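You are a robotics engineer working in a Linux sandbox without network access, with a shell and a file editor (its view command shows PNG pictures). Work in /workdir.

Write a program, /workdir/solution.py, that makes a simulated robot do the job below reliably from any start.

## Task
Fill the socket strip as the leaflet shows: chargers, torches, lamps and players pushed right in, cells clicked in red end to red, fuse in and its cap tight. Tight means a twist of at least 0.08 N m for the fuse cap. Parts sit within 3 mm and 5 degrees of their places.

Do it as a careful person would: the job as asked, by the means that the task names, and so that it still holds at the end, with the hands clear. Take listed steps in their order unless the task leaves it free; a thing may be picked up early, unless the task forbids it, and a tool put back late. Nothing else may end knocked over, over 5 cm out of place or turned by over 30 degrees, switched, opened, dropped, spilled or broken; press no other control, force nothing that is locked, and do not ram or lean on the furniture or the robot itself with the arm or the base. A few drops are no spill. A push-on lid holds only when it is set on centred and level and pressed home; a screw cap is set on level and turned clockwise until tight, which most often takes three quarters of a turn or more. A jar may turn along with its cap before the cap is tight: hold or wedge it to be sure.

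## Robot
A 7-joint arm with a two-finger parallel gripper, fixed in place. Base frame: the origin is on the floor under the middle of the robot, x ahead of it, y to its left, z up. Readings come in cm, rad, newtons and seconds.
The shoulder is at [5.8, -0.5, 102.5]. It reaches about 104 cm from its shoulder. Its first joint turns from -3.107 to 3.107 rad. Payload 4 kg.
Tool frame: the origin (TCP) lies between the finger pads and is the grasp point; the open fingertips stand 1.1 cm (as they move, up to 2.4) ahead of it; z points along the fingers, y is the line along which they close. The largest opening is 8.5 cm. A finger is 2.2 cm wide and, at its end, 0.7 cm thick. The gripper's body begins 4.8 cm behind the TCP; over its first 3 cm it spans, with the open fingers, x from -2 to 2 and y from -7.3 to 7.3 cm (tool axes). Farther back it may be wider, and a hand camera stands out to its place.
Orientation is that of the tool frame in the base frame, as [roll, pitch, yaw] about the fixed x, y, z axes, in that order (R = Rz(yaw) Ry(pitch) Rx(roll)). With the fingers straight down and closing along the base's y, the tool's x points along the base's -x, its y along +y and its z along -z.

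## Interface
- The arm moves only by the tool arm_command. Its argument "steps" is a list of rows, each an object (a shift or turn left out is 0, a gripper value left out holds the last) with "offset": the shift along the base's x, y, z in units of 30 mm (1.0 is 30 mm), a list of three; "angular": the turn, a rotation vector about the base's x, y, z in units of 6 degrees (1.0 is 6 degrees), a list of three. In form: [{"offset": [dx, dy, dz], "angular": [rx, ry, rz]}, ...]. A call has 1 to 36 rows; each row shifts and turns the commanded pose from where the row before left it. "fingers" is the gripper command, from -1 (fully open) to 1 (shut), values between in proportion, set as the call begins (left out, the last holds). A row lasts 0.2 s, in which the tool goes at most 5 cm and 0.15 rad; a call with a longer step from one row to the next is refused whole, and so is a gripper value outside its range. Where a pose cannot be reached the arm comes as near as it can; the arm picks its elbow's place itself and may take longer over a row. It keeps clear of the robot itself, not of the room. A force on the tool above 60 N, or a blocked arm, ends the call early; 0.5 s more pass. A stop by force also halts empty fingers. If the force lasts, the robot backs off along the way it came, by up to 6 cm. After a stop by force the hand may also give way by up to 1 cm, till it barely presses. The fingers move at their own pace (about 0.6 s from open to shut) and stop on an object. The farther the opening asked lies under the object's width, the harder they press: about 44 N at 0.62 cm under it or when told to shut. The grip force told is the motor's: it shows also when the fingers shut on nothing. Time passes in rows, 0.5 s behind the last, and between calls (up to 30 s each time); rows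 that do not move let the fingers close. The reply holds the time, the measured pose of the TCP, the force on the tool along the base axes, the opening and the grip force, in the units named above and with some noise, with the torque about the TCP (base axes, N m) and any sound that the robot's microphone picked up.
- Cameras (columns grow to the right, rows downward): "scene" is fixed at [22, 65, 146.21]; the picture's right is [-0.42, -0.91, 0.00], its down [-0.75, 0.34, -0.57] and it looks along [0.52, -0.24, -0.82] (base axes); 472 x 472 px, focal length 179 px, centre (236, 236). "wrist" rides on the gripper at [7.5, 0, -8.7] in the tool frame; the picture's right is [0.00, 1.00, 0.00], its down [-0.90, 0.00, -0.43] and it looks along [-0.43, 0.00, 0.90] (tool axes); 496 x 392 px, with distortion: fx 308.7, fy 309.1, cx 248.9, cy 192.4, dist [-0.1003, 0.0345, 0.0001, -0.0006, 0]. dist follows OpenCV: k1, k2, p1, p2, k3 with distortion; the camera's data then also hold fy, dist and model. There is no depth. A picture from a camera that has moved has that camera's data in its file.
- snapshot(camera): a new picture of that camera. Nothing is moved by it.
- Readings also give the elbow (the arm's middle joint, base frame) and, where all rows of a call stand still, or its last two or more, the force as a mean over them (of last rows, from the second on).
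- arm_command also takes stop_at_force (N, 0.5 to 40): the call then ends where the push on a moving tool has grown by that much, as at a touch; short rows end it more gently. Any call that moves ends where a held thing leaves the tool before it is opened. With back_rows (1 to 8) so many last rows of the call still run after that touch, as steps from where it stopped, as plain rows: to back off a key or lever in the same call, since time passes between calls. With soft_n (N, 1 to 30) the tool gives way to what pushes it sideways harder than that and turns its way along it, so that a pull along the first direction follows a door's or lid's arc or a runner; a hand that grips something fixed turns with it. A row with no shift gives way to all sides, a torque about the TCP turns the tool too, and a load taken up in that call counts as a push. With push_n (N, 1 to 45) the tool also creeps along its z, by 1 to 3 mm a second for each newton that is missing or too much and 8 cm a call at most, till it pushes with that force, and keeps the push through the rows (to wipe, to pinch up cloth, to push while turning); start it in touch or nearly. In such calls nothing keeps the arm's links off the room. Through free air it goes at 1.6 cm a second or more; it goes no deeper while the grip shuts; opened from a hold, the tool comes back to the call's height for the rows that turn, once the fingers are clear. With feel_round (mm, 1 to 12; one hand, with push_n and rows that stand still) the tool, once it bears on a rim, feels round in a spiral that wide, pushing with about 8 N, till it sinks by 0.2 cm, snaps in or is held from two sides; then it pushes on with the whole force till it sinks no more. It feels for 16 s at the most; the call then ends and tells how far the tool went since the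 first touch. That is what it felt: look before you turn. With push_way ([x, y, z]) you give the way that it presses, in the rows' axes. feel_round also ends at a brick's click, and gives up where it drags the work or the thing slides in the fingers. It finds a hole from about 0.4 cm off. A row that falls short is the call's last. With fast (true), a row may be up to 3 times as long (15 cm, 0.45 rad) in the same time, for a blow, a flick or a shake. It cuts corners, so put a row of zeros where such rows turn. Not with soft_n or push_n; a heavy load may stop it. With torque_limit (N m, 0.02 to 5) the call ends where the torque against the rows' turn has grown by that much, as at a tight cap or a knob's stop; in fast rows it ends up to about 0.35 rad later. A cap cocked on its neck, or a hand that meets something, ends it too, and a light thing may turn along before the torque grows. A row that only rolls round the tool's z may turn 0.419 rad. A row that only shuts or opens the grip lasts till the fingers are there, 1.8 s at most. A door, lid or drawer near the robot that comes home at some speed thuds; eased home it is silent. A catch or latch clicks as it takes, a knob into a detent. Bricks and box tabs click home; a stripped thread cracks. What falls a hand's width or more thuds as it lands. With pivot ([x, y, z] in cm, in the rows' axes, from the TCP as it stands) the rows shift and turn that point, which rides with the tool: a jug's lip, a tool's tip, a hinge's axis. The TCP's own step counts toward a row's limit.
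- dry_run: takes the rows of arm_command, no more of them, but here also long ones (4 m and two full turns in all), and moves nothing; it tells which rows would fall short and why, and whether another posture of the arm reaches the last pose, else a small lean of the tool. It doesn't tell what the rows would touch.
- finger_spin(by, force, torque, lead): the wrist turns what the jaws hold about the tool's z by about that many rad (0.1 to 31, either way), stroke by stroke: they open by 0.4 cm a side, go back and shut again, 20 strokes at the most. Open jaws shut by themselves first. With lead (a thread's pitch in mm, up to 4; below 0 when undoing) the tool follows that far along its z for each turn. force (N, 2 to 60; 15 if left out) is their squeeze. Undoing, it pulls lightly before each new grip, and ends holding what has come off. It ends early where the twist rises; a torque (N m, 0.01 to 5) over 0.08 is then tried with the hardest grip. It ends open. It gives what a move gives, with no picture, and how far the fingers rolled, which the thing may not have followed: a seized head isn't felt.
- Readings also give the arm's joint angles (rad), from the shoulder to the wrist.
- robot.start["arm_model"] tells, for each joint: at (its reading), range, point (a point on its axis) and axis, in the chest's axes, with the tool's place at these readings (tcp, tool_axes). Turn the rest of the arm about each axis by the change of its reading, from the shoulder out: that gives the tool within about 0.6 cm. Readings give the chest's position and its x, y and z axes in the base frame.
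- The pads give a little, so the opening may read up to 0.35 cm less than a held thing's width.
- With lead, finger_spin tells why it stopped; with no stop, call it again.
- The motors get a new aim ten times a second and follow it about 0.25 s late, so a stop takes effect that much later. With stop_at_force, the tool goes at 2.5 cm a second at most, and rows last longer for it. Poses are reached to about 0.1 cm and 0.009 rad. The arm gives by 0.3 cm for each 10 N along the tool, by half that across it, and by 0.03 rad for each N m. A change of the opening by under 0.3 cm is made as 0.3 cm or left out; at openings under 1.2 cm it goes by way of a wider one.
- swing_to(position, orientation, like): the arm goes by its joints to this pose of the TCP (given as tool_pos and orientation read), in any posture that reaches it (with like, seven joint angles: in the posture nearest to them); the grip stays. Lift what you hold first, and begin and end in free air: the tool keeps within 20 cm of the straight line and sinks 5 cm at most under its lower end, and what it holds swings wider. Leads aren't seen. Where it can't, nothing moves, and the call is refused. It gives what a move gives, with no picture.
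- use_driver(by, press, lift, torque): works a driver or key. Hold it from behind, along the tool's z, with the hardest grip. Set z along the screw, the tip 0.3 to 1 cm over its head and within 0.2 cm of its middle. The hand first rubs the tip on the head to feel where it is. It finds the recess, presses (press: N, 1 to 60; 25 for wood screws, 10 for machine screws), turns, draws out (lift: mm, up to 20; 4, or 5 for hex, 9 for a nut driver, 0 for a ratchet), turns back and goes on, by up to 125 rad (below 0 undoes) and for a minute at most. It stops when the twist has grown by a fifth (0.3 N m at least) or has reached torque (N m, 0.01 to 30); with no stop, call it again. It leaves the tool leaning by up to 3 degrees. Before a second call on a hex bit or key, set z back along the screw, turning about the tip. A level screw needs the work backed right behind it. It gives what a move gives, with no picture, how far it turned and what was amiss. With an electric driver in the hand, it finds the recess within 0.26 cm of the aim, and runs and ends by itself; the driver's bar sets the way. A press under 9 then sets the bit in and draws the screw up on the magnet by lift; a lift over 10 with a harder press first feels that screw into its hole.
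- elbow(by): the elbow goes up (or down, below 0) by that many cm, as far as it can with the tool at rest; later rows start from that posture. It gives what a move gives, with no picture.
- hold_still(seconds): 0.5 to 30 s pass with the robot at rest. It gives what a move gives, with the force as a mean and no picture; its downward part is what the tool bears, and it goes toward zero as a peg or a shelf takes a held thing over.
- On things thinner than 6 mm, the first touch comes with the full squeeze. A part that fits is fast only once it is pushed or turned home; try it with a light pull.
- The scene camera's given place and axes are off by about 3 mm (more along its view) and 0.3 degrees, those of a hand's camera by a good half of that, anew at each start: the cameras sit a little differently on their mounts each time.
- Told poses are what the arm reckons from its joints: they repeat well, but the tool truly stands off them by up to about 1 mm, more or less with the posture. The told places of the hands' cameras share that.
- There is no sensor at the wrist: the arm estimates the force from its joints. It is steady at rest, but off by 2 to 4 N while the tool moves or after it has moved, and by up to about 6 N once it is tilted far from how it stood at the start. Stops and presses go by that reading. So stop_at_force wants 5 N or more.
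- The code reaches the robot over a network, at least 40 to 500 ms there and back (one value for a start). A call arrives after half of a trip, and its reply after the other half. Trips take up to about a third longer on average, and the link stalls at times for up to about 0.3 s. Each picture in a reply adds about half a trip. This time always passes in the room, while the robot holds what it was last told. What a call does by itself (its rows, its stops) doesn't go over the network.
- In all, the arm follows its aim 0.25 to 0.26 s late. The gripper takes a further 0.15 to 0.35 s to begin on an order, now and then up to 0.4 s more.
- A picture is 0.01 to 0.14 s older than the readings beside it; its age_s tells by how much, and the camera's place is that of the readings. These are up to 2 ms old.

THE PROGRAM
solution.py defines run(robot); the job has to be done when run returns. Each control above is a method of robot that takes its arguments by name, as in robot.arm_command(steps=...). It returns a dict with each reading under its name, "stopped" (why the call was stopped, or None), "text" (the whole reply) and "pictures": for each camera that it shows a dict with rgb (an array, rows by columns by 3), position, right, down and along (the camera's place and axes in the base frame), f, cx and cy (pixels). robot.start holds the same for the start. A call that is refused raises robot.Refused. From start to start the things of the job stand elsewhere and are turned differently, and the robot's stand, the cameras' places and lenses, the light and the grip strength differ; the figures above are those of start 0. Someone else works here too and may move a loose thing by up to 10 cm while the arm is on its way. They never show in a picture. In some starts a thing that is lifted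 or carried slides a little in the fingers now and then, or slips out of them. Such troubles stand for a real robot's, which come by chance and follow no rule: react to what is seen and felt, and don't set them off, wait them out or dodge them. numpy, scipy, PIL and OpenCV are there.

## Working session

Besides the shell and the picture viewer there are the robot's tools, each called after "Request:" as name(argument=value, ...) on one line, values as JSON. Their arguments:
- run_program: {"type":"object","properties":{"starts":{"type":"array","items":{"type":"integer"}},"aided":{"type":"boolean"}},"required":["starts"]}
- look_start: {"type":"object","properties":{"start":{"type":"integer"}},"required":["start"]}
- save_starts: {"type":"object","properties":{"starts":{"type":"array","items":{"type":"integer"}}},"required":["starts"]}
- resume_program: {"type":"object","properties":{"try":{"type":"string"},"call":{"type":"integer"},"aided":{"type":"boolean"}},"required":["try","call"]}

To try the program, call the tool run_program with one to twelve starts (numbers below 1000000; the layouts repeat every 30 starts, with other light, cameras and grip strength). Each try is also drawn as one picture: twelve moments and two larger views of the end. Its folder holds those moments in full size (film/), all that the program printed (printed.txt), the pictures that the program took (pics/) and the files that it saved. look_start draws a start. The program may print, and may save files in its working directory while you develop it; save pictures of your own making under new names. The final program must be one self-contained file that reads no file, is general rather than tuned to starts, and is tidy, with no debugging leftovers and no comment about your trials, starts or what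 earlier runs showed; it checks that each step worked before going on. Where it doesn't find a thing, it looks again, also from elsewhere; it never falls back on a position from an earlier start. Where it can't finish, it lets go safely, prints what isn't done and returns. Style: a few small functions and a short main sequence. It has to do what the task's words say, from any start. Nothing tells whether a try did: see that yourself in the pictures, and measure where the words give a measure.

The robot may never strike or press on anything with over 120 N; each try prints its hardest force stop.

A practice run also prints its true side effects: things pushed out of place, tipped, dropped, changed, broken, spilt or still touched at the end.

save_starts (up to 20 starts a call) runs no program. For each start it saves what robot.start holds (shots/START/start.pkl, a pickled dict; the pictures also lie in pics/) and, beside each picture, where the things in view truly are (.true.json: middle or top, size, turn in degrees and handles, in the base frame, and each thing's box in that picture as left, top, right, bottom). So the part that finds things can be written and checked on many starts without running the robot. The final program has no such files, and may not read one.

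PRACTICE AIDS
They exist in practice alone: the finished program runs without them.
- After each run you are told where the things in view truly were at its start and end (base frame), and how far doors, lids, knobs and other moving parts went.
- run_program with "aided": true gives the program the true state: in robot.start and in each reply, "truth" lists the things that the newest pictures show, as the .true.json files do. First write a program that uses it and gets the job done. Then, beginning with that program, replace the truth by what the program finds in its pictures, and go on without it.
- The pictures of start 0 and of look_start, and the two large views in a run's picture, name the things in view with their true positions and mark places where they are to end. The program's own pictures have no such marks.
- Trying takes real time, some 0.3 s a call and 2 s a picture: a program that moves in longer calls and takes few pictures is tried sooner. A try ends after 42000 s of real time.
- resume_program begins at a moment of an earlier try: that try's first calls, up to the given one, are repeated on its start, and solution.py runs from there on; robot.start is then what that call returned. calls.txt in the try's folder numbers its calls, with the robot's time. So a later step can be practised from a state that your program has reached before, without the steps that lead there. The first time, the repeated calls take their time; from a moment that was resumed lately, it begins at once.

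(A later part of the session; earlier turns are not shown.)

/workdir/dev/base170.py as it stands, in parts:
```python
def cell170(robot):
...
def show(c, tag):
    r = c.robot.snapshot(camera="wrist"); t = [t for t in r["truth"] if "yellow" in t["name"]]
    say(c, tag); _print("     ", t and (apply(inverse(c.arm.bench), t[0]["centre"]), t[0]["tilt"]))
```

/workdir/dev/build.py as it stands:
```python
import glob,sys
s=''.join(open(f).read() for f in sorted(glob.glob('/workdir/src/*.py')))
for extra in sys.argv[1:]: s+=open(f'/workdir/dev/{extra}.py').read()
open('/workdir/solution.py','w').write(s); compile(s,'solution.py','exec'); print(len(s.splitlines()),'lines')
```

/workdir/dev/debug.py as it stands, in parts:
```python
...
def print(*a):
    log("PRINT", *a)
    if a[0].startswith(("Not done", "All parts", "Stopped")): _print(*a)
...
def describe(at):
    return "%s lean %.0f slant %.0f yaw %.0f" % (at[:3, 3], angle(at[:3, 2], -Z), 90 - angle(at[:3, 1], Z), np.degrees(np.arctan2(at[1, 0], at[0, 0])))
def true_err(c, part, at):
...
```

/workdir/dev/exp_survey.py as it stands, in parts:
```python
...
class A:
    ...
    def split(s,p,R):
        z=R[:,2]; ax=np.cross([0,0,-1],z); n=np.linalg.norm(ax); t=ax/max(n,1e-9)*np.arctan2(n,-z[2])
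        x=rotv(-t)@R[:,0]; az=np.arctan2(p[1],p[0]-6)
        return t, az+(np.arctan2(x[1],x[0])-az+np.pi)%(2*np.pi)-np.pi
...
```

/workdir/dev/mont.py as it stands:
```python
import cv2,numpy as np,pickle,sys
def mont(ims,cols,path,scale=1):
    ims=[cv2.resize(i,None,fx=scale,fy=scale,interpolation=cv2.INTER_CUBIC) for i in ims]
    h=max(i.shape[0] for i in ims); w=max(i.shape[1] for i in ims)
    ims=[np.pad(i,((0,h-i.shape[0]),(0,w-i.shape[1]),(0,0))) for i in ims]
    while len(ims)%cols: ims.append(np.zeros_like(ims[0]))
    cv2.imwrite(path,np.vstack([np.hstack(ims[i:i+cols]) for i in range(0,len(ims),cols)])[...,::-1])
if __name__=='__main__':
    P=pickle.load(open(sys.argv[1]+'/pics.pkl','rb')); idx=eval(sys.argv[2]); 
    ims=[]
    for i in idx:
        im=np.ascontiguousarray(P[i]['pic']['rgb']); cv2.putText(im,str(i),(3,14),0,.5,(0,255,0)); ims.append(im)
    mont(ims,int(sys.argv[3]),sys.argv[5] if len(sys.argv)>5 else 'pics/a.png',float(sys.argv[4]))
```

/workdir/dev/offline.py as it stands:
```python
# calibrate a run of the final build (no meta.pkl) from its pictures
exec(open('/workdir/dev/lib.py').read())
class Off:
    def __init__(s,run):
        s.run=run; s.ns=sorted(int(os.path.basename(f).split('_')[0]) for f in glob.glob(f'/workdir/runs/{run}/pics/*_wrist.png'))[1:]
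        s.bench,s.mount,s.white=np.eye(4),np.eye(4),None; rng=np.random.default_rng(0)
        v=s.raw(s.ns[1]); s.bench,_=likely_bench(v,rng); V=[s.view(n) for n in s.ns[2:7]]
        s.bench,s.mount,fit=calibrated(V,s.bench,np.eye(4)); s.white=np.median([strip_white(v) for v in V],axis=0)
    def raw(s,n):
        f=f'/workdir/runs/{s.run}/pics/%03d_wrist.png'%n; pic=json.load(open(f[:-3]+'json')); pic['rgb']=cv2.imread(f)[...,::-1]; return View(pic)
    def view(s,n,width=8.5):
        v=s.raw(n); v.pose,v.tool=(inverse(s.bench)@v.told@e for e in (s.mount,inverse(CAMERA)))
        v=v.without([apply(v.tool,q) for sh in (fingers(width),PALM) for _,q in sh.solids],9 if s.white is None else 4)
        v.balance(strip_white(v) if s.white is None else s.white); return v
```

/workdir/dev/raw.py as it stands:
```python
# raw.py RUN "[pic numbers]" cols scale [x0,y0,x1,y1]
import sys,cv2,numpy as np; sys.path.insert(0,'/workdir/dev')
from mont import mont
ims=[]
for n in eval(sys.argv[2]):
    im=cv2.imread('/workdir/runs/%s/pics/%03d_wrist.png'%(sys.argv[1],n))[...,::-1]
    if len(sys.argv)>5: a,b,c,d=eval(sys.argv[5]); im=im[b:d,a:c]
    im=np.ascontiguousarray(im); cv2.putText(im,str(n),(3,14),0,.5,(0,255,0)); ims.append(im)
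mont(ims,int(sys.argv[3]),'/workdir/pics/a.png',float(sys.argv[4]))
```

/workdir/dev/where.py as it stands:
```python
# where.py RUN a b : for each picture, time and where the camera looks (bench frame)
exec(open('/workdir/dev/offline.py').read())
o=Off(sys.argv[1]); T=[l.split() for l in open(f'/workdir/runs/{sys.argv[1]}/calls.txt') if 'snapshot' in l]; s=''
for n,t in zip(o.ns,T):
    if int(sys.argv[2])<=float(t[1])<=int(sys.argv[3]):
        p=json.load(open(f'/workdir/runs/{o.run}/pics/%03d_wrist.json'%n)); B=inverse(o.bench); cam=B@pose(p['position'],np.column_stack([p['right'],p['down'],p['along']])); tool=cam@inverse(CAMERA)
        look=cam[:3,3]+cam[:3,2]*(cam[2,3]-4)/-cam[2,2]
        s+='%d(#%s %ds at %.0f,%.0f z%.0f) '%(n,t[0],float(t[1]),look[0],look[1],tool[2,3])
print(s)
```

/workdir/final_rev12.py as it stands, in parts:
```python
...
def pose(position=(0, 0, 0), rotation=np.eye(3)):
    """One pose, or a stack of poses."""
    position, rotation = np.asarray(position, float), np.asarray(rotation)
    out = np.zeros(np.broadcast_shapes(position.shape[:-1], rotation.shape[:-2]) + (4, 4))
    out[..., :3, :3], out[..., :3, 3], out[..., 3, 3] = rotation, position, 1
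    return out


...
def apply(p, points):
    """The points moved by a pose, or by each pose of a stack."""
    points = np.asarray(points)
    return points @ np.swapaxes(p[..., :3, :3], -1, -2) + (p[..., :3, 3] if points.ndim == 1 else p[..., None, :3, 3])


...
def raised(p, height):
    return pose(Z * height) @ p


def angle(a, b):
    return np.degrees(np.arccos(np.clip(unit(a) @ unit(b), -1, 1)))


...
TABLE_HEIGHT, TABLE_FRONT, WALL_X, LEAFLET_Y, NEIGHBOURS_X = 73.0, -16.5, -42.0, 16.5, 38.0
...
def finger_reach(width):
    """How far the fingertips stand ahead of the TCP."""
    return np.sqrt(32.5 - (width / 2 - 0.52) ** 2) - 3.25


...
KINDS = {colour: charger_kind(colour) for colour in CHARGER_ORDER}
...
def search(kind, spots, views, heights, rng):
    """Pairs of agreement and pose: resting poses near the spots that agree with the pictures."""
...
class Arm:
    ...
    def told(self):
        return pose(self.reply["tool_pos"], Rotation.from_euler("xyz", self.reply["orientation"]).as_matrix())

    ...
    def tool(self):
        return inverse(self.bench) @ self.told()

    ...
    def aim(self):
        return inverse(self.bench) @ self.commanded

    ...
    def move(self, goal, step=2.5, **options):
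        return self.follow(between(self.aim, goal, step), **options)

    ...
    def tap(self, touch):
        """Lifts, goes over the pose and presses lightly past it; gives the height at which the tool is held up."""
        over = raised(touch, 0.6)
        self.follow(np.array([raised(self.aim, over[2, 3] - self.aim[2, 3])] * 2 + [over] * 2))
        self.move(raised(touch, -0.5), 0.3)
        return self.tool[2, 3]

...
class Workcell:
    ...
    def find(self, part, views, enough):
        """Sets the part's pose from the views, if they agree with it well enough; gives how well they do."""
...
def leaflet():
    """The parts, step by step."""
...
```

Request:
resume_program(try="046_start170", call=893, aided=true)

```text
start 170: the program ran to its end; ended at 1624 s after 32 calls; force stops 0; side effects: cs yellow torch is still touched; picture: runs/049_start170/film.png
truly, at the start (base frame, cm): fuse middle [59.4, 21.9, 75.1], turned -45.0 degrees; black usb charger middle [48.2, 45.1, 76.7], turned -45.0 degrees; red usb torch middle [32.5, 48.8, 77.1], turned -45.0 degrees; green usb lamp middle [21.9, 59.4, 77.7], turned -45.0 degrees; teal cell charger middle [66.9, 28.5, 76.9], turned 145.0 degrees; rechargeable cell middle [50.4, 34.1, 74.9], turned -45.0 degrees; rechargeable cell middle [47.2, 30.9, 74.9], turned 135.0 degrees; white usb charger middle [33.5, 59.8, 76.7], turned -45.0 degrees; blue usb player middle [36.0, 45.3, 76.9], turned -45.0 degrees; purple cell charger middle [42.2, 50.7, 76.9], turned 145.0 degrees; rechargeable cell middle [56.3, 28.0, 74.9], turned 135.0 degrees; rechargeable cell middle [53.3, 25.0, 74.9], turned -45.0 degrees; grey usb charger middle [57.8, 39.5, 76.6], turned -31.0 degrees;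 pink usb player middle [39.6, 41.7, 76.9], turned -45.0 degrees; orange usb lamp middle [29.0, 52.3, 77.7], turned -45.0 degrees; fuse cap middle [62.9, 14.2, 74.6], turned 92.0 degrees
truly, at the end (base frame, cm): black usb charger middle [45.4, 61.3, 77.7], turned -45.0 degrees; red usb torch middle [44.5, 62.3, 83.2], turned -46.0 degrees; green usb lamp middle [46.5, 60.3, 83.8], turned -45.0 degrees; teal cell charger middle [51.2, 55.6, 77.9], turned -45.0 degrees; rechargeable cell middle [52.3, 56.7, 80.5], turned -45.0 degrees; rechargeable cell middle [50.2, 54.6, 80.5], turned -45.0 degrees; white usb charger middle [57.0, 49.7, 77.7], turned -45.0 degrees; blue usb player middle [56.1, 50.7, 83.0], turned -45.0 degrees; yellow usb torch middle [58.1, 48.7, 84.0], turned -45.0 degrees; purple cell charger middle [62.8, 44.0, 77.9], turned -45.0 degrees; rechargeable cell middle [63.9, 45.1, 80.5], turned -45.0 degrees; rechargeable cell middle [61.7, 43.0, 80.5], turned -45.0 degrees; grey usb charger middle [68.7, 38.1, 77.7], turned -45.0 degrees; pink usb player middle [67.7, 39.2, 83.0], turned -45.0 degrees; orange usb lamp middle [69.7, 37.2, 83.8], turned -45.0 degrees; leaflet middle [63.8, 65.1, 86.3], turned -41.0 degrees
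start [ 4.5   9.46 15.75] F [-2.6, -3.5, 7.3] T [0.31, -0.19, 0.12] w 2.06  
      (array([ 4.48,  9.47, 11.01]), 6)
step aim [ 4.5   9.46 15.25] [ 4.46  9.62 15.71] F [-0.2, -1.9, 11.2] T [0.18, -0.06, 0.15] w 2.06  
      (array([ 4.48,  9.61, 11.01]), 8)
step aim [ 4.54  9.31 14.75] [ 4.46  9.65 15.69] F [-1.5, -1.0, 16.8] T [0.31, -0.47, 0.11] w 2.06  
      (array([ 4.48,  9.61, 11.01]), 8)
step aim [ 4.58  9.12 14.25] [ 4.48  9.62 15.68] F [0.0, 0.2, 22.1] T [0.33, -0.26, 0.15] w 2.06  
      (array([ 4.48,  9.61, 11.01]), 8)
step aim [ 4.6   8.97 14.  ] [ 4.51  9.61 15.67] F [2.1, 0.9, 24.6] T [0.3, -0.15, 0.15] w 2.06  
      (array([ 4.48,  9.61, 11.01]), 8)
step aim [ 4.59  8.82 13.75] [ 4.53  9.57 15.68] F [0.8, -0.2, 26.4] T [0.51, -0.32, 0.15] w 2.06  
      (array([ 4.48,  9.61, 11.01]), 8)
step aim [ 4.56  8.71 13.5 ] [ 4.5   9.52 15.66] F [2.7, 0.1, 27.5] T [0.54, -0.26, 0.16] w 2.06  
      (array([ 4.55,  9.54, 11.01]), 7)
step aim [ 4.56  8.66 13.25] [ 4.46  9.48 15.63] F [2.1, 0.0, 27.9] T [0.55, -0.36, 0.15] w 2.06  
      (array([ 4.48,  9.47, 11.01]), 8)
step aim [ 4.59  8.64 13.  ] [ 4.49  9.6  15.52] F [2.6, 0.6, 30.1] T [0.51, -0.29, 0.14] w 2.06  
      (array([ 4.48,  9.61, 11.01]), 9)
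step aim [ 4.6   8.5  12.75] [ 4.5   9.55 15.52] F [2.6, 1.4, 31.8] T [0.53, -0.38, 0.16] w 2.06  
      (array([ 4.55,  9.54, 11.01]), 8)
step aim [ 4.41  9.47 15.44] [ 4.41  9.47 15.44] F [-1.1, -1.9, 2.3] T [0.08, -0.04, 0.16] w 2.06  stopped in row 2: the arm was blocked; the commanded pose is
      (array([ 4.48,  9.61, 11.01]), 9)
step aim [ 4.5   9.46 14.94] [ 4.48  9.61 15.42] F [-1.7, -3.3, 5.5] T [0.33, 0.12, 0.2] w 2.06  
      (array([ 4.48,  9.61, 11.01]), 9)
step aim [ 4.51  9.32 14.44] [ 4.51  9.63 15.41] F [-0.7, -1.9, 10.4] T [0.24, 0.09, 0.2] w 2.06  
      (array([ 4.55,  9.68, 11.01]), 9)
step aim [ 4.51  9.16 13.94] [ 4.51  9.69 15.39] F [0.2, -0.2, 16.4] T [0.21, 0.0, 0.19] w 2.06  
      (array([ 4.55,  9.68, 10.91]), 9)
step aim [ 4.49  8.93 13.44] [ 4.53  9.63 15.39] F [1.8, 0.6, 21.8] T [0.2, 0.13, 0.22] w 2.06  
      (array([ 4.55,  9.68, 11.01]), 9)
eased [ 4.58  9.62 15.42] F [-0.5, -0.2, 3.0] T [0.15, -0.16, 0.18] w 2.06  
      (array([ 4.55,  9.54, 11.01]), 10)
```

```bash
cd /workdir; cp final_rev12.py solution.py
```

```text
(no output)
```

```bash
cd /workdir && cat > dev/p170.py <<'EOF'

def run(robot):
    c, steps, part = cell170(robot); a = c.arm; show(c, "start"); t0 = a.tool
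    def pull(tag):
        s = a.tool
        for up in (0.2, 0.4, 0.6, 0.9):
            a.move(pose([*s[:2, 3], s[2, 3] + up], a.aim[:3, :3]), 0.17); show(c, "%s pull %.1f" % (tag, up))
    pull("rim")
    for dy in (0.2, 0.35, 0.5):
        z = a.tap(pose([-0.04, dy, 0]) @ t0); show(c, "tap %.2f" % dy)
    a.tap(pose([-0.04, 0.35, 0]) @ t0); start = a.tool; show(c, "again")
    for _ in range(14):
        if a.clicked or a.reply["ft_force"][2] > 30 or a.tool[2, 3] < 15.4: break
        a.move(raised(a.aim, -0.2), 0.17); show(c, "step")
    a.move(pose([*a.tool[:2, 3], a.tool[2, 3]], a.aim[:3, :3]), 0.5); show(c, "eased")
    pull("hole")
EOF
python dev/build.py debug base170 p170
```

```text
1946 lines
```

Request:
resume_program(try="046_start170", call=893, aided=true)

```text
start 170: the program ran to its end; ended at 1639 s after 50 calls; force stops 0; side effects: cs yellow torch is still touched; picture: runs/050_start170/film.png
truly, at the start (base frame, cm): fuse middle [59.4, 21.9, 75.1], turned -45.0 degrees; black usb charger middle [48.2, 45.1, 76.7], turned -45.0 degrees; red usb torch middle [32.5, 48.8, 77.1], turned -45.0 degrees; green usb lamp middle [21.9, 59.4, 77.7], turned -45.0 degrees; teal cell charger middle [66.9, 28.5, 76.9], turned 145.0 degrees; rechargeable cell middle [50.4, 34.1, 74.9], turned -45.0 degrees; rechargeable cell middle [47.2, 30.9, 74.9], turned 135.0 degrees; white usb charger middle [33.5, 59.8, 76.7], turned -45.0 degrees; blue usb player middle [36.0, 45.3, 76.9], turned -45.0 degrees; purple cell charger middle [42.2, 50.7, 76.9], turned 145.0 degrees; rechargeable cell middle [56.3, 28.0, 74.9], turned 135.0 degrees; rechargeable cell middle [53.3, 25.0, 74.9], turned -45.0 degrees; grey usb charger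 middle [57.8, 39.5, 76.6], turned -31.0 degrees; pink usb player middle [39.6, 41.7, 76.9], turned -45.0 degrees; orange usb lamp middle [29.0, 52.3, 77.7], turned -45.0 degrees; fuse cap middle [62.9, 14.2, 74.6], turned 92.0 degrees
truly, at the end (base frame, cm): black usb charger middle [45.4, 61.3, 77.7], turned -45.0 degrees; red usb torch middle [44.5, 62.3, 83.2], turned -46.0 degrees; green usb lamp middle [46.5, 60.3, 83.8], turned -45.0 degrees; teal cell charger middle [51.2, 55.6, 77.9], turned -45.0 degrees; rechargeable cell middle [52.3, 56.7, 80.5], turned -45.0 degrees; rechargeable cell middle [50.2, 54.6, 80.5], turned -45.0 degrees; white usb charger middle [57.0, 49.7, 77.7], turned -45.0 degrees; blue usb player middle [56.1, 50.7, 83.0], turned -45.0 degrees; yellow usb torch middle [58.3, 49.2, 84.0], turned -45.0 degrees; purple cell charger middle [62.8, 44.0, 77.9], turned -45.0 degrees; rechargeable cell middle [63.9, 45.1, 80.5], turned -45.0 degrees; rechargeable cell middle [61.7, 43.0, 80.5], turned -45.0 degrees; grey usb charger middle [68.7, 38.1, 77.7], turned -45.0 degrees; pink usb player middle [67.7, 39.2, 83.0], turned -45.0 degrees; orange usb lamp middle [69.7, 37.2, 83.8], turned -45.0 degrees; leaflet middle [63.8, 65.1, 86.3], turned -41.0 degrees
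  9.44 15.75] F [-3.2, -3.1, 4.5] T [0.28, -0.41, 0.11] w 2.06  
      (array([ 4.48,  9.47, 11.01]), 6)
rim pull 0.6 [ 4.46  9.41 15.77] F [-1.2, -2.6, -0.2] T [0.46, -0.17, 0.1] w 2.06  
      (array([ 4.41,  9.4 , 11.01]), 6)
rim pull 0.9 [ 4.46  9.39 16.04] F [-2.8, -2.3, 0.5] T [0.32, -0.28, -0.02] w 2.06  
      (array([ 4.41,  9.4 , 11.31]), 6)
tap 0.20 [ 4.41  9.77 15.68] F [-0.4, -1.3, 12.4] T [0.13, 0.03, 0.02] w 2.06  
      (array([ 4.41,  9.68, 11.01]), 9)
tap 0.35 [ 4.41  9.94 15.63] F [-0.9, -2.0, 9.4] T [0.37, -0.02, 0.04] w 2.06  
      (array([ 4.41,  9.82, 10.91]), 10)
tap 0.50 [ 4.39 10.11 15.58] F [0.1, -0.9, 10.5] T [0.1, -0.07, 0.0] w 2.06  
      (array([ 4.41,  9.82, 10.91]), 12)
again [ 4.43  9.96 15.57] F [0.2, -2.5, 10.6] T [0.3, -0.07, 0.03] w 2.06  
      (array([ 4.41,  9.68, 11.01]), 14)
step [ 4.43  9.97 15.57] F [0.4, -1.8, 11.8] T [0.32, -0.06, 0.04] w 2.06  
      (array([ 4.41,  9.68, 11.01]), 14)
step [ 4.41 10.06 15.56] F [-0.3, -1.4, 13.3] T [0.34, -0.26, 0.02] w 2.06  
      (array([ 4.41,  9.68, 10.91]), 15)
step [ 4.41 10.11 15.54] F [0.3, -0.4, 14.9] T [0.28, -0.32, 0.0] w 2.06  
      (array([ 4.41,  9.82, 10.91]), 15)
step [ 4.39 10.19 15.51] F [0.9, 0.9, 16.8] T [0.17, -0.29, -0.03] w 2.06  
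      (array([ 4.41,  9.82, 10.91]), 16)
step [ 4.39 10.25 15.49] F [1.0, 0.3, 18.7] T [0.31, -0.29, -0.02] w 2.06  
      (array([ 4.41,  9.82, 10.91]), 16)
step [ 4.39 10.38 15.43] F [1.3, 1.4, 20.8] T [0.23, -0.39, -0.02] w 2.06  
      (array([ 4.41,  9.97, 10.91]), 17)
step [ 4.39 10.4  15.41] F [1.5, 0.9, 23.1] T [0.44, -0.58, -0.01] w 2.06  
      (array([ 4.41,  9.97, 10.91]), 17)
step [ 4.39 10.43 15.4 ] F [1.5, 0.9, 24.1] T [0.44, -0.56, -0.01] w 2.06  
      (array([ 4.41,  9.97, 10.81]), 18)
step [ 4.38 10.59 15.33] F [2.5, 2.4, 22.6] T [0.39, -0.54, -0.03] w 2.06  
      (array([ 4.41, 10.11, 10.81]), 19)
eased [ 4.36 10.76 15.28] F [2.8, -3.1, 6.3] T [0.58, -0.18, 0.1] w 2.06  
      (array([ 4.41, 10.11, 10.81]), 21)
hole pull 0.2 [ 4.36 10.79 15.27] F [1.4, -3.0, 6.0] T [0.44, -0.18, 0.08] w 2.06  
      (array([ 4.41, 10.11, 10.81]), 21)
hole pull 0.4 [ 4.36 10.77 15.28] F [1.5, -2.7, 4.4] T [0.47, -0.23, 0.08] w 2.06  
      (array([ 4.41, 10.11, 10.81]), 21)
hole pull 0.6 [ 4.32 10.66 15.33] F [-0.8, -3.4, 1.8] T [0.44, -0.3, 0.09] w 2.06  
      (array([ 4.41,  9.97, 10.91]), 21)
hole pull 0.9 [ 4.27 10.71 15.53] F [-1.6, -2.6, 0.2] T [0.3, -0.19, 0.07] w 2.06  
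      (array([ 4.34, 10.04, 11.01]), 21)
```

```bash
cd /workdir; cp final_rev12.py solution.py
```

```text
(no output)
```

```bash
cd /workdir && cat > dev/p170.py <<'EOF'

def run(robot):
    c, steps, part = cell170(robot); a = c.arm; show(c, "start"); t0 = a.tool
    a.move(raised(a.aim, 1.6), 0.5); a.commanded = a.told(); show(c, "free")
    def pull(tag):
        s = a.tool
        for up in (0.2, 0.4, 0.6, 0.9):
            a.move(pose([*s[:2, 3], s[2, 3] + up], a.aim[:3, :3]), 0.17); show(c, "%s pull %.1f" % (tag, up))
    for dy in (0.0, 0.2, 0.35, 0.5):
        z = a.tap(pose([-0.04, dy, 0]) @ t0); show(c, "tap %.2f" % dy)
    a.tap(pose([-0.04, 0.35, 0]) @ t0); start = a.tool; show(c, "again")
    for _ in range(14):
        if a.clicked or a.reply["ft_force"][2] > 30 or a.tool[2, 3] < 15.4: break
        a.move(raised(a.aim, -0.2), 0.17); show(c, "step")
    a.move(pose([*a.tool[:2, 3], a.tool[2, 3]], a.aim[:3, :3]), 0.5); show(c, "eased")
    pull("hole")
EOF
python dev/build.py debug base170 p170
```

```text
1946 lines
```

Request:
resume_program(try="046_start170", call=893, aided=true)

```text
start 170: the program ran to its end; ended at 1634 s after 39 calls; force stops 0; side effects: cs yellow torch is still touched; picture: runs/051_start170/film.png
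truly, at the start (base frame, cm): fuse middle [59.4, 21.9, 75.1], turned -45.0 degrees; black usb charger middle [48.2, 45.1, 76.7], turned -45.0 degrees; red usb torch middle [32.5, 48.8, 77.1], turned -45.0 degrees; green usb lamp middle [21.9, 59.4, 77.7], turned -45.0 degrees; teal cell charger middle [66.9, 28.5, 76.9], turned 145.0 degrees; rechargeable cell middle [50.4, 34.1, 74.9], turned -45.0 degrees; rechargeable cell middle [47.2, 30.9, 74.9], turned 135.0 degrees; white usb charger middle [33.5, 59.8, 76.7], turned -45.0 degrees; blue usb player middle [36.0, 45.3, 76.9], turned -45.0 degrees; purple cell charger middle [42.2, 50.7, 76.9], turned 145.0 degrees; rechargeable cell middle [56.3, 28.0, 74.9], turned 135.0 degrees; rechargeable cell middle [53.3, 25.0, 74.9], turned -45.0 degrees; grey usb charger middle [57.8, 39.5, 76.6], turned -31.0 degrees; pink usb player middle [39.6, 41.7, 76.9], turned -45.0 degrees; orange usb lamp middle [29.0, 52.3, 77.7], turned -45.0 degrees; fuse cap middle [62.9, 14.2, 74.6], turned 92.0 degrees
truly, at the end (base frame, cm): black usb charger middle [45.4, 61.3, 77.7], turned -45.0 degrees; red usb torch middle [44.5, 62.3, 83.2], turned -46.0 degrees; green usb lamp middle [46.5, 60.3, 83.8], turned -45.0 degrees; teal cell charger middle [51.2, 55.6, 77.9], turned -45.0 degrees; rechargeable cell middle [52.3, 56.7, 80.5], turned -45.0 degrees; rechargeable cell middle [50.2, 54.6, 80.5], turned -45.0 degrees; white usb charger middle [57.0, 49.7, 77.7], turned -45.0 degrees; blue usb player middle [56.1, 50.7, 83.0], turned -45.0 degrees; yellow usb torch middle [58.4, 49.1, 84.5], turned -45.0 degrees; purple cell charger middle [62.8, 44.0, 77.9], turned -45.0 degrees; rechargeable cell middle [63.9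, 45.1, 80.5], turned -45.0 degrees; rechargeable cell middle [61.7, 43.0, 80.5], turned -45.0 degrees; grey usb charger middle [68.7, 38.1, 77.7], turned -45.0 degrees; pink usb player middle [67.7, 39.2, 83.0], turned -45.0 degrees; orange usb lamp middle [69.7, 37.2, 83.8], turned -45.0 degrees; leaflet middle [63.8, 65.1, 86.3], turned -41.0 degrees
start [ 4.5   9.46 15.75] F [-2.6, -3.5, 7.3] T [0.31, -0.19, 0.12] w 2.06  
      (array([ 4.48,  9.47, 11.01]), 6)
free [ 4.41  9.38 16.75] F [-1.7, -2.9, -2.3] T [0.39, -0.25, 0.03] w 2.06  
      (array([ 4.41,  9.4 , 12.01]), 6)
tap 0.00 [ 4.51  9.54 15.77] F [-1.0, -3.0, 7.6] T [0.37, 0.03, 0.17] w 2.06  
      (array([ 4.48,  9.61, 11.01]), 6)
tap 0.20 [ 4.52  9.75 15.72] F [-1.7, -3.7, 5.1] T [0.27, -0.08, 0.09] w 2.06  
      (array([ 4.48,  9.75, 11.01]), 7)
tap 0.35 [ 4.49  9.91 15.65] F [-0.9, -3.3, 4.6] T [0.38, 0.0, 0.1] w 2.06  
      (array([ 4.48,  9.89, 10.91]), 7)
tap 0.50 [ 4.47 10.03 15.67] F [-2.8, -2.7, 6.3] T [0.05, -0.24, 0.13] w 2.06  
      (array([ 4.48, 10.04, 10.91]), 7)
again [ 4.5   9.89 15.66] F [-2.6, -2.8, 3.7] T [0.35, -0.33, 0.04] w 2.06  
      (array([ 4.48,  9.89, 10.91]), 7)
step [ 4.51  9.88 15.61] F [-2.7, -2.5, 5.6] T [0.3, -0.31, 0.04] w 2.06  
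      (array([ 4.48,  9.89, 10.91]), 7)
step [ 4.5   9.89 15.55] F [-3.0, -2.8, 7.3] T [0.26, -0.3, 0.04] w 2.06  
      (array([ 4.48,  9.89, 10.81]), 7)
step [ 4.5   9.93 15.51] F [-3.6, -3.4, 10.3] T [0.32, -0.34, 0.02] w 2.06  
      (array([ 4.48,  9.89, 10.81]), 7)
step [ 4.48  9.95 15.52] F [-3.6, -3.0, 11.6] T [0.2, -0.46, 0.01] w 2.06  
      (array([ 4.48,  9.89, 10.81]), 8)
step [ 4.47 10.03 15.35] F [-2.7, -1.8, 11.3] T [0.11, -0.38, 0.02] w 2.06  
      (array([ 4.48, 10.04, 10.61]), 8)
eased [ 4.48 10.1  15.34] F [-2.6, -2.7, 0.1] T [0.36, -0.44, 0.01] w 2.06  
      (array([ 4.48, 10.04, 10.61]), 9)
hole pull 0.2 [ 4.49 10.11 15.69] F [-1.0, -2.0, -1.1] T [0.24, -0.15, 0.1] w 2.06  
      (array([ 4.48, 10.04, 11.01]), 9)
hole pull 0.4 [ 4.47 10.07 15.78] F [-1.3, -3.2, -2.0] T [0.35, -0.13, 0.12] w 2.06  
      (array([ 4.41,  9.97, 11.11]), 9)
hole pull 0.6 [ 4.47 10.06 15.91] F [-1.1, -3.5, 0.9] T [0.31, -0.03, 0.13] w 2.06  
      (array([ 4.41,  9.97, 11.21]), 9)
hole pull 0.9 [ 4.48 10.11 16.24] F [-0.7, -3.0, 2.2] T [0.25, 0.07, 0.11] w 2.06  
      (array([ 4.48, 10.04, 11.51]), 9)
```

```bash
cd /workdir; cp final_rev12.py solution.py; head -4 runs/051_start170/printed.txt
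```

```text
start [ 4.5   9.46 15.75] F [-2.6, -3.5, 7.3] T [0.31, -0.19, 0.12] w 2.06  
      (array([ 4.48,  9.47, 11.01]), 6)
free [ 4.41  9.38 16.75] F [-1.7, -2.9, -2.3] T [0.39, -0.25, 0.03] w 2.06  
      (array([ 4.41,  9.4 , 12.01]), 6)
```

```bash
cd /workdir; python dev/where.py 046_start166 560 1150 | sed -E 's/[0-9]+\(#[0-9]+ [0-9]+s at -?[0-9]+,-[78] z26\) /./g'
```

```text
323(#284 560s at -10,0 z13) 326(#287 566s at -10,0 z11) 333(#293 575s at -10,1 z9) 336(#296 580s at 11,10 z11) 350(#310 600s at 10,9 z14) 352(#312 602s at 12,9 z14) 355(#314 606s at 10,-0 z12) 357(#316 609s at 10,-0 z12) 362(#321 617s at 11,0 z11) 368(#327 626s at 12,0 z10) 370(#329 630s at 21,10 z11) 386(#344 651s at 18,10 z13) 388(#346 654s at 19,9 z14) 392(#350 663s at -34,-3 z11) 394(#352 666s at -33,-2 z9) 396(#354 668s at -36,-5 z9) 403(#360 678s at -34,-3 z7) 409(#366 689s at -25,0 z10) 417(#374 704s at -20,0 z13) 422(#378 709s at -20,0 z12) 425(#381 715s at -20,1 z10) 431(#387 725s at -20,1 z10) 434(#390 730s at -13,10 z11) 448(#403 749s at -13,9 z14) 450(#405 751s at -13,9 z13) 453(#408 758s at 17,-5 z10) 455(#410 761s at 16,-6 z10) 459(#414 770s at 20,-6 z6) 465(#420 777s at 20,-6 z6) 469(#424 786s at -5,11 z13) 488(#442 812s at -5,10 z16) 490(#444 815s at -4,12 z15) 493(#447 820s at 9,-5 z10) 495(#449 822s at 8,-6 z10) 500(#453 831s at 11,-6 z6) 506(#459 839s at 12,-6 z6) 509(#462 843s at 10,11 z13) 519(#472 860s at 10,12 z15) 521(#474 862s at 11,10 z16) 524(#477 868s at 19,-10 z10) 526(#479 871s at 18,-9 z10) 530(#482 875s at 20,-11 z7) 536(#488 883s at 20,-11 z6) 539(#491 888s at -6,8 z13) 549(#501 904s at -7,9 z15) 551(#503 907s at -6,7 z16) 554(#506 913s at 12,-11 z10) 556(#508 915s at 11,-9 z10) 560(#511 921s at 13,-11 z7) ........589(#539 969s at 12,-10 z10) 593(#543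 975s at 11,-9 z10) 596(#546 981s at 13,-11 z7) 602(#552 989s at 14,-11 z6) 606(#556 998s at 12,8 z13) 618(#568 1015s at 12,8 z13) 631(#580 1032s at 12,8 z13) 645(#594 1056s at 20,-11 z7) 653(#602 1069s at 19,-10 z10) 655(#604 1072s at 18,-9 z10) 659(#607 1077s at 20,-11 z7) ........687(#635 1127s at 19,-10 z10) 689(#637 1130s at 17,-9 z10) 693(#640 1137s at 16,-11 z7) 699(#646 1145s at 15,-11 z6) 
```

```bash
cd /workdir && python dev/raw.py 046_start166 "[554,556,560,589,593,596,602,606,618,631,645,653,655,659,687,689,693,699]" 6 1.0 "[130,90,380,330]"; sed -n '511,520p;607,616p' runs/046_start166/calls.txt | tr '\n' ';'
```

```text
511 921.0 s snapshot;512 922.9 s arm_command;513 924.3 s arm_command;514 926.3 s arm_command;515 927.5 s arm_command;516 929.2 s arm_command;517 930.4 s arm_command;518 932.0 s arm_command;519 934.8 s arm_command;520 937.2 s arm_command;607 1077.7 s snapshot;608 1079.6 s arm_command;609 1081.2 s arm_command;610 1083.3 s arm_command;611 1084.8 s arm_command;612 1085.9 s arm_command;613 1086.9 s arm_command;614 1088.7 s arm_command;615 1091.7 s arm_command;616 1094.3 s arm_command;
```

View /workdir/pics/a.png

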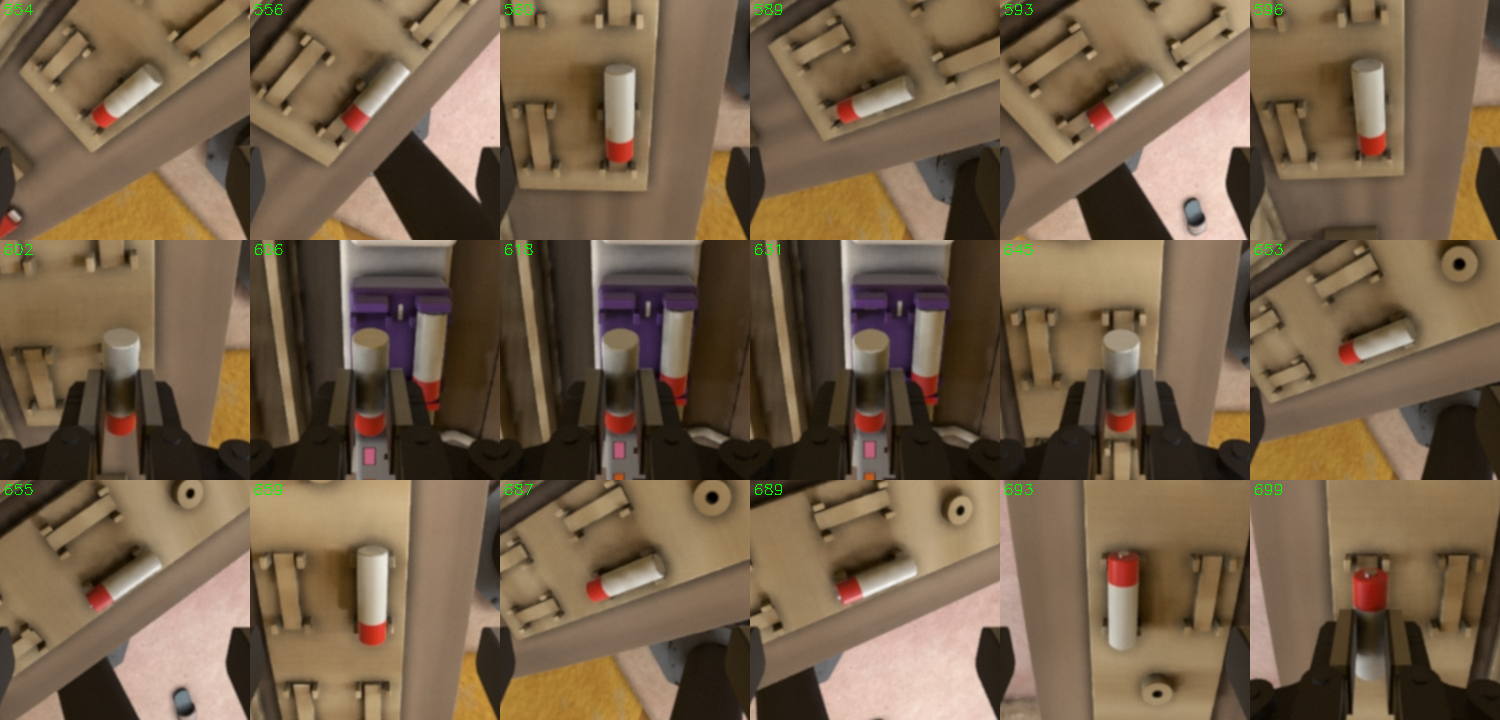

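```bash
cd /workdir && cat > dev/t166.py <<'EOF'
exec(open('/workdir/dev/offline.py').read())
o=Off('046_start166'); steps=leaflet(); P={p.name:p for s in steps for p in s}
class C(Workcell):
    def __init__(s): s.parts=list(P.values()); s.held=None; s.rng=np.random.default_rng(0); s.leaflet_y=LEAFLET_Y
c=C(); part=P['cell 4']
def d(at): return "%s lean %.0f slant %.0f"%(at[:3,3],angle(at[:3,2],-Z),90-angle(at[:3,1],Z))
for a,b,h in ((554,556,560),(589,593,596),(653,655,659),(687,689,693)):
    part.pose=None; s=c.find(part,[o.view(a),o.view(b)],0); t=o.view(h).tool
    print(a,'%.2f'%s,part.middle,part.pose[:3,2],'hover',d(t),'tip',apply(t,Z*finger_reach(1.4)))
for n in (602,606,618,631,645,699): t=o.view(n,1.4).tool; print(n,d(t),'tip',apply(t,Z*finger_reach(1.4)))
G,W,own=KINDS['cell'].grasps; print(sorted(set(own.round(2))))
EOF
python dev/t166.py; for s in 168 169; do python dev/where.py 046_start$s 600 1350 | sed -E 's/[0-9]+\(#[0-9]+ [0-9]+s at -?[0-9]+,-[78] z26\) /./g'; echo; done
```

```text
554 0.76 [ 11.29 -10.82   1.85] [-0.99  0.02  0.16] hover [ 11.31 -10.85   6.86] lean 1 slant -0 tip [ 11.27 -10.84   4.41]
589 0.74 [ 11.38 -10.79   1.86] [-0.98  0.07  0.17] hover [ 11.69 -10.77   6.69] lean 9 slant 0 tip [ 11.3  -10.75   4.27]
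653 0.81 [ 17.89 -10.69   1.87] [-1.    0.01 -0.  ] hover [ 17.8  -10.57   6.69] lean 1 slant 0 tip [ 17.83 -10.59   4.24]
687 0.80 [ 17.8  -10.71   1.88] [-1.   -0.   -0.01] hover [ 17.63 -10.83   6.51] lean 1 slant -0 tip [ 17.66 -10.84   4.06]
602 [ 11.71 -10.86   6.21] lean 9 slant -0 tip [ 11.33 -10.82   3.79]
606 [11.01  7.96 12.81] lean 0 slant 0 tip [10.99  7.96 10.36]
618 [11.01  8.04 13.28] lean 0 slant -0 tip [11.    8.02 10.83]
631 [10.98  8.01 13.28] lean 0 slant -0 tip [10.98  8.   10.83]
645 [ 17.76 -10.6    6.74] lean 0 slant -0 tip [ 17.76 -10.59   4.3 ]
699 [ 17.75 -10.61   6.18] lean 1 slant 0 tip [ 17.77 -10.6    3.74]
[np.float64(0.0), np.float64(0.7), np.float64(1.35), np.float64(2.05), np.float64(6.0), np.float64(6.4), np.float64(6.7), np.float64(7.1), np.float64(7.35), np.float64(8.05), np.float64(12.4), np.float64(13.1)]
336(#294 607s at 15,0 z8) 345(#302 623s at 20,-0 z13) 347(#304 626s at 21,0 z13) 350(#307 633s at 20,0 z10) ........380(#335 691s at 20,-1 z13) 382(#337 694s at 21,-0 z13) 384(#339 698s at 20,-1 z11) 390(#345 708s at 20,-0 z10) 393(#348 714s at -4,10 z11) 409(#363 740s at -7,10 z14) 411(#365 743s at -6,9 z14) 414(#368 750s at 19,-6 z10) 416(#370 753s at 18,-5 z10) 421(#375 761s at 20,-6 z6) 428(#381 770s at 20,-6 z6) 432(#385 779s at -5,11 z13) 443(#396 797s at -5,9 z15) 445(#398 801s at -4,12 z15) 448(#401 806s at 9,-5 z10) 451(#403 809s at 8,-6 z10) 455(#407 818s at 12,-6 z7) 461(#413 827s at 12,-6 z6) 464(#416 832s at 10,11 z13) 474(#426 850s at 10,12 z15) 477(#428 853s at 10,9 z16) 480(#431 859s at 10,-10 z10) 482(#433 862s at 9,-9 z10) 485(#436 868s at 12,-11 z7) 491(#442 877s at 12,-11 z6) 495(#446 886s at -4,8 z13) ........521(#471 932s at 19,-10 z10) 523(#473 935s at 17,-9 z10) 526(#476 941s at -6,6 z15) 528(#478 944s at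 -4,6 z15) 532(#481 951s at -5,8 z12) 538(#487 960s at -5,8 z13) 544(#493 972s at 20,-6 z6) 551(#500 983s at 19,-10 z10) 553(#502 986s at 19,-9 z10) 556(#505 992s at 20,-11 z7) 563(#511 1000s at 20,-11 z6) 566(#514 1006s at -6,8 z13) 576(#524 1023s at -7,8 z15) 578(#526 1026s at -6,6 z16) 581(#529 1033s at 17,-4 z10) 583(#531 1036s at 16,-6 z10) 587(#535 1045s at 20,-6 z7) 594(#541 1053s at 20,-6 z6) ........619(#566 1101s at 18,-3 z9) 623(#570 1107s at 16,-3 z9) 627(#573 1112s at 17,-2 z8) 629(#575 1116s at 15,-3 z9) 641(#587 1149s at 1,-2 z9) 643(#589 1152s at -1,-2 z9) 645(#591 1156s at -0,-2 z7) 651(#597 1166s at -0,-2 z7) 654(#599 1170s at 18,-8 z6) 661(#606 1180s at 19,-10 z10) 663(#608 1183s at 17,-9 z10) 666(#611 1190s at 20,-11 z7) 672(#617 1199s at 20,-11 z6) ........700(#644 1251s at 16,5 z12) 702(#646 1253s at 14,5 z12) 705(#649 1260s at 14,5 z12) 711(#655 1273s at 14,6 z11) 713(#657 1276s at 9,-4 z6) 721(#665 1289s at 9,-5 z10) 723(#667 1292s at 8,-6 z10) 728(#671 1302s at 11,-6 z7) 734(#677 1311s at 12,-6 z6) 736(#679 1314s at 10,8 z13) 748(#691 1335s at 11,6 z15) 750(#693 1338s at 13,8 z15) 753(#696 1343s at -9,-9 z12) 755(#698 1347s at -9,-9 z12) 

310(#268 602s at -15,-0 z12) 312(#270 605s at -15,-0 z12) 315(#273 613s at -16,-0 z11) 322(#279 624s at -16,-0 z10) 325(#282 630s at 3,10 z11) 349(#305 667s at 3,9 z13) 351(#307 670s at 3,9 z13) 353(#309 674s at -8,-0 z13) 355(#311 678s at -7,-1 z13) 357(#313 682s at -7,1 z11) 364(#319 693s at -7,2 z9) 367(#322 699s at 11,11 z11) 381(#336 722s at 11,9 z14) 383(#338 725s at 12,9 z14) 386(#340 730s at 10,-0 z12) 388(#342 734s at 11,-0 z12) 390(#344 738s at 11,1 z11) 396(#350 749s at 10,1 z9) 398(#352 753s at 19,10 z11) 417(#370 781s at 19,9 z13) 419(#372 784s at 20,9 z13) 421(#374 789s at 19,-5 z10) 423(#376 792s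 at 17,-5 z10) 426(#379 800s at 20,-6 z7) 433(#385 809s at 20,-7 z6) .......455(#407 847s at 32,-7 z25) 459(#410 864s at 10,-5 z10) 461(#412 868s at 9,-5 z10) 464(#415 875s at 11,-6 z7) 470(#421 885s at 12,-6 z6) 473(#424 890s at -6,13 z13) 484(#434 909s at -7,11 z15) 486(#436 912s at -5,10 z15) 489(#439 920s at 11,-3 z9) 493(#443 926s at 9,-3 z9) 495(#445 930s at 11,-3 z9) 497(#447 934s at 9,-3 z9) 510(#459 963s at 3,-3 z9) 512(#461 966s at 1,-3 z9) 514(#463 973s at -0,-2 z7) 520(#469 984s at -0,-2 z7) 522(#471 988s at 18,-4 z6) 530(#479 1003s at 19,-7 z10) 532(#481 1007s at 19,-5 z10) 535(#483 1011s at 20,-6 z7) 541(#489 1020s at 20,-6 z6) 543(#491 1024s at 10,13 z13) .......570(#517 1072s at 32,-7 z25) 573(#520 1087s at 10,10 z16) 575(#522 1090s at 12,10 z15) 578(#525 1096s at 10,12 z13) 584(#531 1106s at 10,13 z13) 586(#533 1108s at 10,13 z13) 596(#542 1126s at 10,12 z15) 598(#544 1129s at 11,10 z15) 601(#547 1136s at 11,-11 z10) 603(#549 1139s at 9,-9 z10) 606(#552 1145s at 11,-11 z7) 612(#558 1155s at 12,-11 z6) 616(#562 1164s at -4,8 z13) 627(#572 1183s at -4,7 z16) 629(#574 1186s at -2,8 z15) 632(#577 1193s at 18,-9 z10) 634(#579 1197s at 16,-10 z10) 638(#583 1207s at 20,-11 z6) 644(#589 1216s at 20,-11 z6) 647(#592 1221s at 10,10 z13) 657(#602 1239s at 10,8 z15) 659(#604 1242s at 11,7 z15) 663(#607 1248s at -9,-9 z12) 665(#609 1252s at -9,-8 z12) 668(#612 1258s at -9,-8 z11) 674(#618 1269s at -9,-7 z9) 677(#621 1274s at 2,9 z15) 695(#639 1305s at 1,8 z18) 697(#641 1308s at 4,7 z18) 700(#643 1313s at -14,-3 z9) 702(#645 1317s at -17,-3 z9) 704(#647 1322s at -14,-4 z9) 710(#653 1335s at -15,-4 z9) 714(#657 1344s at -33,-3 z5) 
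```

```bash
cd /workdir && python - <<'EOF'
import sys,cv2,numpy as np; sys.path.insert(0,'/workdir/dev')
from mont import mont
ims=[]
for run,ns in (('046_start168',[428,461,491,495,538,563,594,651,672,711,734]),('046_start169',[433,470,520,541,543,584,612])):
    for n in ns:
        im=np.ascontiguousarray(cv2.imread('/workdir/runs/%s/pics/%03d_wrist.png'%(run,n))[130:330,150:350,::-1]); cv2.putText(im,run[-3:]+':'+str(n),(3,14),0,.5,(0,255,0)); ims.append(im)
mont(ims,6,'/workdir/pics/a.png',1.2)
EOF
cat > dev/t168.py <<'EOF'
exec(open('/workdir/dev/offline.py').read())
for run,ns in (('046_start168',[428,461,491,538,563,594,651,672,711,734]),('046_start169',[433,470,520,541,584,612,644])):
    o=Off(run)
    for n in ns: t=o.view(n,1.4).tool; print(run,n,'lean %.0f slant %.0f'%(angle(t[:3,2],-Z),90-angle(t[:3,1],Z)),'tip',apply(t,Z*finger_reach(1.4)))
EOF
python dev/t168.py; sed -n '446,450p;541,545p;617,621p' runs/046_start168/calls.txt | tr '\n' ';'
```

```text
046_start168 428 lean 0 slant -0 tip [17.93 -6.36  3.56]
046_start168 461 lean 0 slant 0 tip [ 9.29 -6.2   3.56]
046_start168 491 lean 0 slant -0 tip [  9.38 -10.82   3.76]
046_start168 538 lean 0 slant 0 tip [-5.22  7.78 10.07]
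046_start168 563 lean 0 slant 0 tip [ 17.82 -10.63   3.72]
046_start168 594 lean 0 slant 0 tip [17.97 -6.37  3.57]
046_start168 651 lean 0 slant 0 tip [-0.41 -3.7   4.77]
046_start168 672 lean 0 slant 0 tip [ 17.99 -10.65   3.7 ]
046_start168 711 lean 10 slant -0 tip [14.07  4.94  8.68]
046_start168 734 lean 0 slant -0 tip [ 9.34 -6.2   3.72]
046_start169 433 lean 0 slant -0 tip [17.88 -6.49  3.75]
046_start169 470 lean 0 slant 0 tip [ 9.27 -6.31  3.75]
046_start169 520 lean 10 slant 0 tip [-0.02 -3.59  4.66]
046_start169 541 lean 0 slant 0 tip [18.08 -6.28  3.72]
046_start169 584 lean 15 slant -15 tip [11.38 11.12 10.42]
046_start169 612 lean 1 slant -0 tip [  9.42 -10.85   3.74]
046_start169 644 lean 0 slant -0 tip [ 17.77 -10.59   3.54]
446 886.4 s snapshot;447 887.9 s arm_command;448 889.6 s arm_command;449 890.8 s arm_command;450 891.9 s arm_command;541 1053.9 s snapshot;542 1056.0 s arm_command;543 1057.3 s arm_command;544 1058.5 s arm_command;545 1060.5 s arm_command;617 1199.1 s snapshot;618 1202.4 s arm_command;619 1205.3 s arm_command;620 1206.7 s arm_command;621 1208.0 s arm_command;
```

View /workdir/pics/a.png

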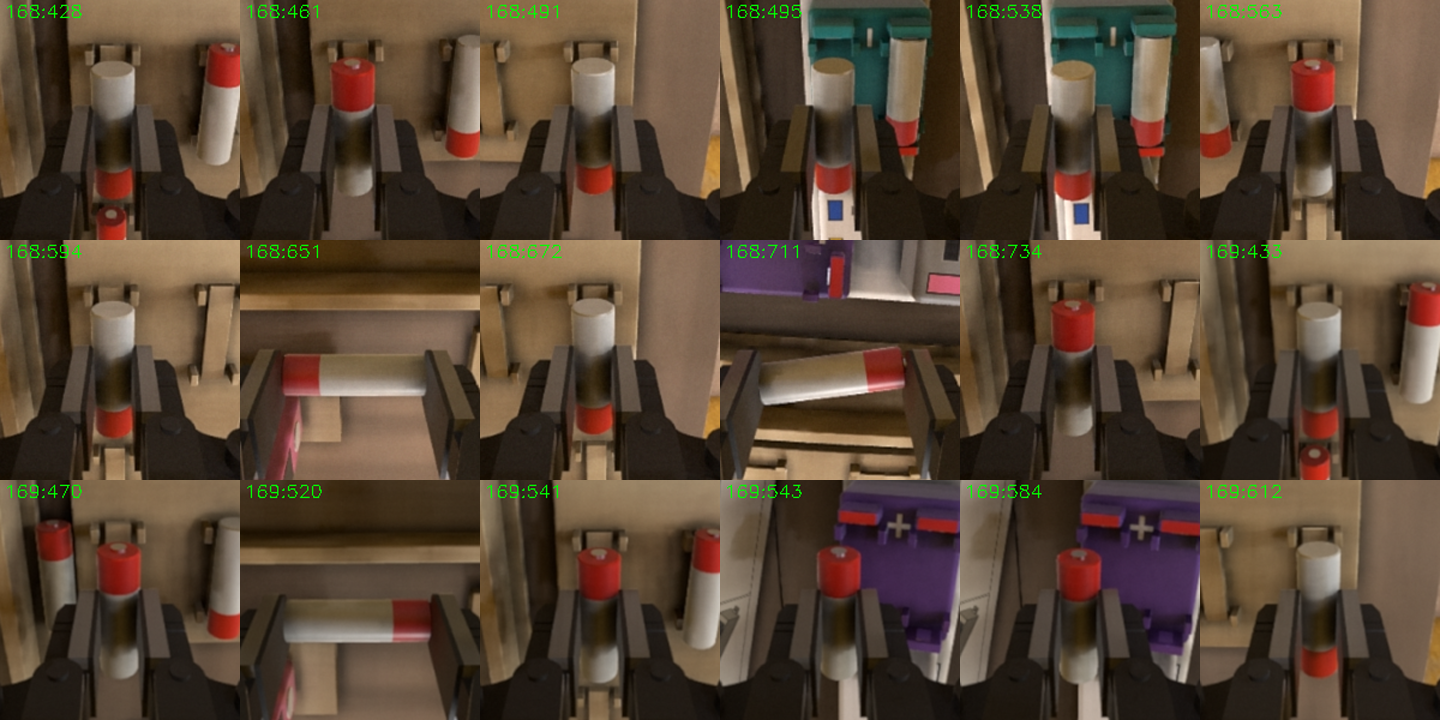

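```bash
cd /workdir && cat > dev/cstat.py <<'EOF'
import glob,re,collections,numpy as np
C=collections.defaultdict(list)
for f in sorted(glob.glob('/workdir/runs/0[234]*/log.txt')):
    run=f.split('/')[3]
    if not (int(run[:3]) in (33,34,40,43,44,45)): continue
    for blk in open(f).read().split('== FIT ')[1:]:
        if not blk.startswith('cell'): continue
        fi=re.findall(r'  find cell \d [\d.]+ at \[(.*?)\]',blk.split(' plan ')[0]); m=re.search(r' plan \[(.*?)\] lean (\d+) slant (-?\d+) .* w ([\d.]+) .*-> (goal)?',blk)
        if not m or not fi or float(m[4])>2 or int(m[2])>12: continue
        z=float(m[1].split()[2]); cz=float(fi[-1].split()[2]); bite=cz-(z-2.448*np.cos(np.radians(int(m[2]))))
        msg=[x for x in re.findall(r'PRINT cell \d: (.*)',blk)]
        k=min((0.07,0.2,0.36),key=lambda b:abs(b-bite)); C[k].append((run,msg,'SLID' in blk))
for k,v in sorted(C.items()):
    print('bite',k,'picks',len(v),'troubled',sum(bool(m) for _,m,_ in v),'slid',sum(s for *_,s in v))
    for r,m,s in v:
        if m: print('    ',r,[x[:45] for x in m],s)
EOF
python dev/cstat.py
```

```text
bite 0.07 picks 19 troubled 6 slid 0
     034_start28 ['it did not click in', 'it did not click in', 'it did not click in', 'it did not click in'] False
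     040_start124 ['it left the fingers', 'it slipped out of the fingers'] False
     040_start126 ['the fingers closed to 0.0 cm, not 1.4 cm'] False
     043_start130 ['it left the fingers', 'it slipped out of the fingers'] False
     043_start130 ['it left the fingers'] False
     043_start132 ['the fingers closed to 0.0 cm, not 1.4 cm'] False
bite 0.2 picks 126 troubled 10 slid 0
     043_start125 ['it left the fingers', 'it slipped out of the fingers'] False
     043_start129 ['it left the fingers'] False
     043_start129 ['it left the fingers', 'it slipped out of the fingers'] False
     043_start130 ['it left the fingers', 'it slipped out of the fingers'] False
     043_start130 ['it left the fingers', 'it slipped out of the fingers'] False
     044_start137 ['it left the fingers'] False
     044_start138 ['it left the fingers', 'it slipped out of the fingers'] False
     045_start157 ['it left the fingers'] False
     045_start160 ['it left the fingers', 'it slipped out of the fingers'] False
     045_start160 ['it left the fingers', 'it slipped out of the fingers'] False
bite 0.36 picks 91 troubled 3 slid 0
     033_start22 ['the arm was stopped on its way (stopped in ro', 'it slipped out of the fingers'] False
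     040_start114 ['it left the fingers', 'it slipped out of the fingers'] False
     043_start133 ['it left the fingers', 'it slipped out of the fingers'] False
```

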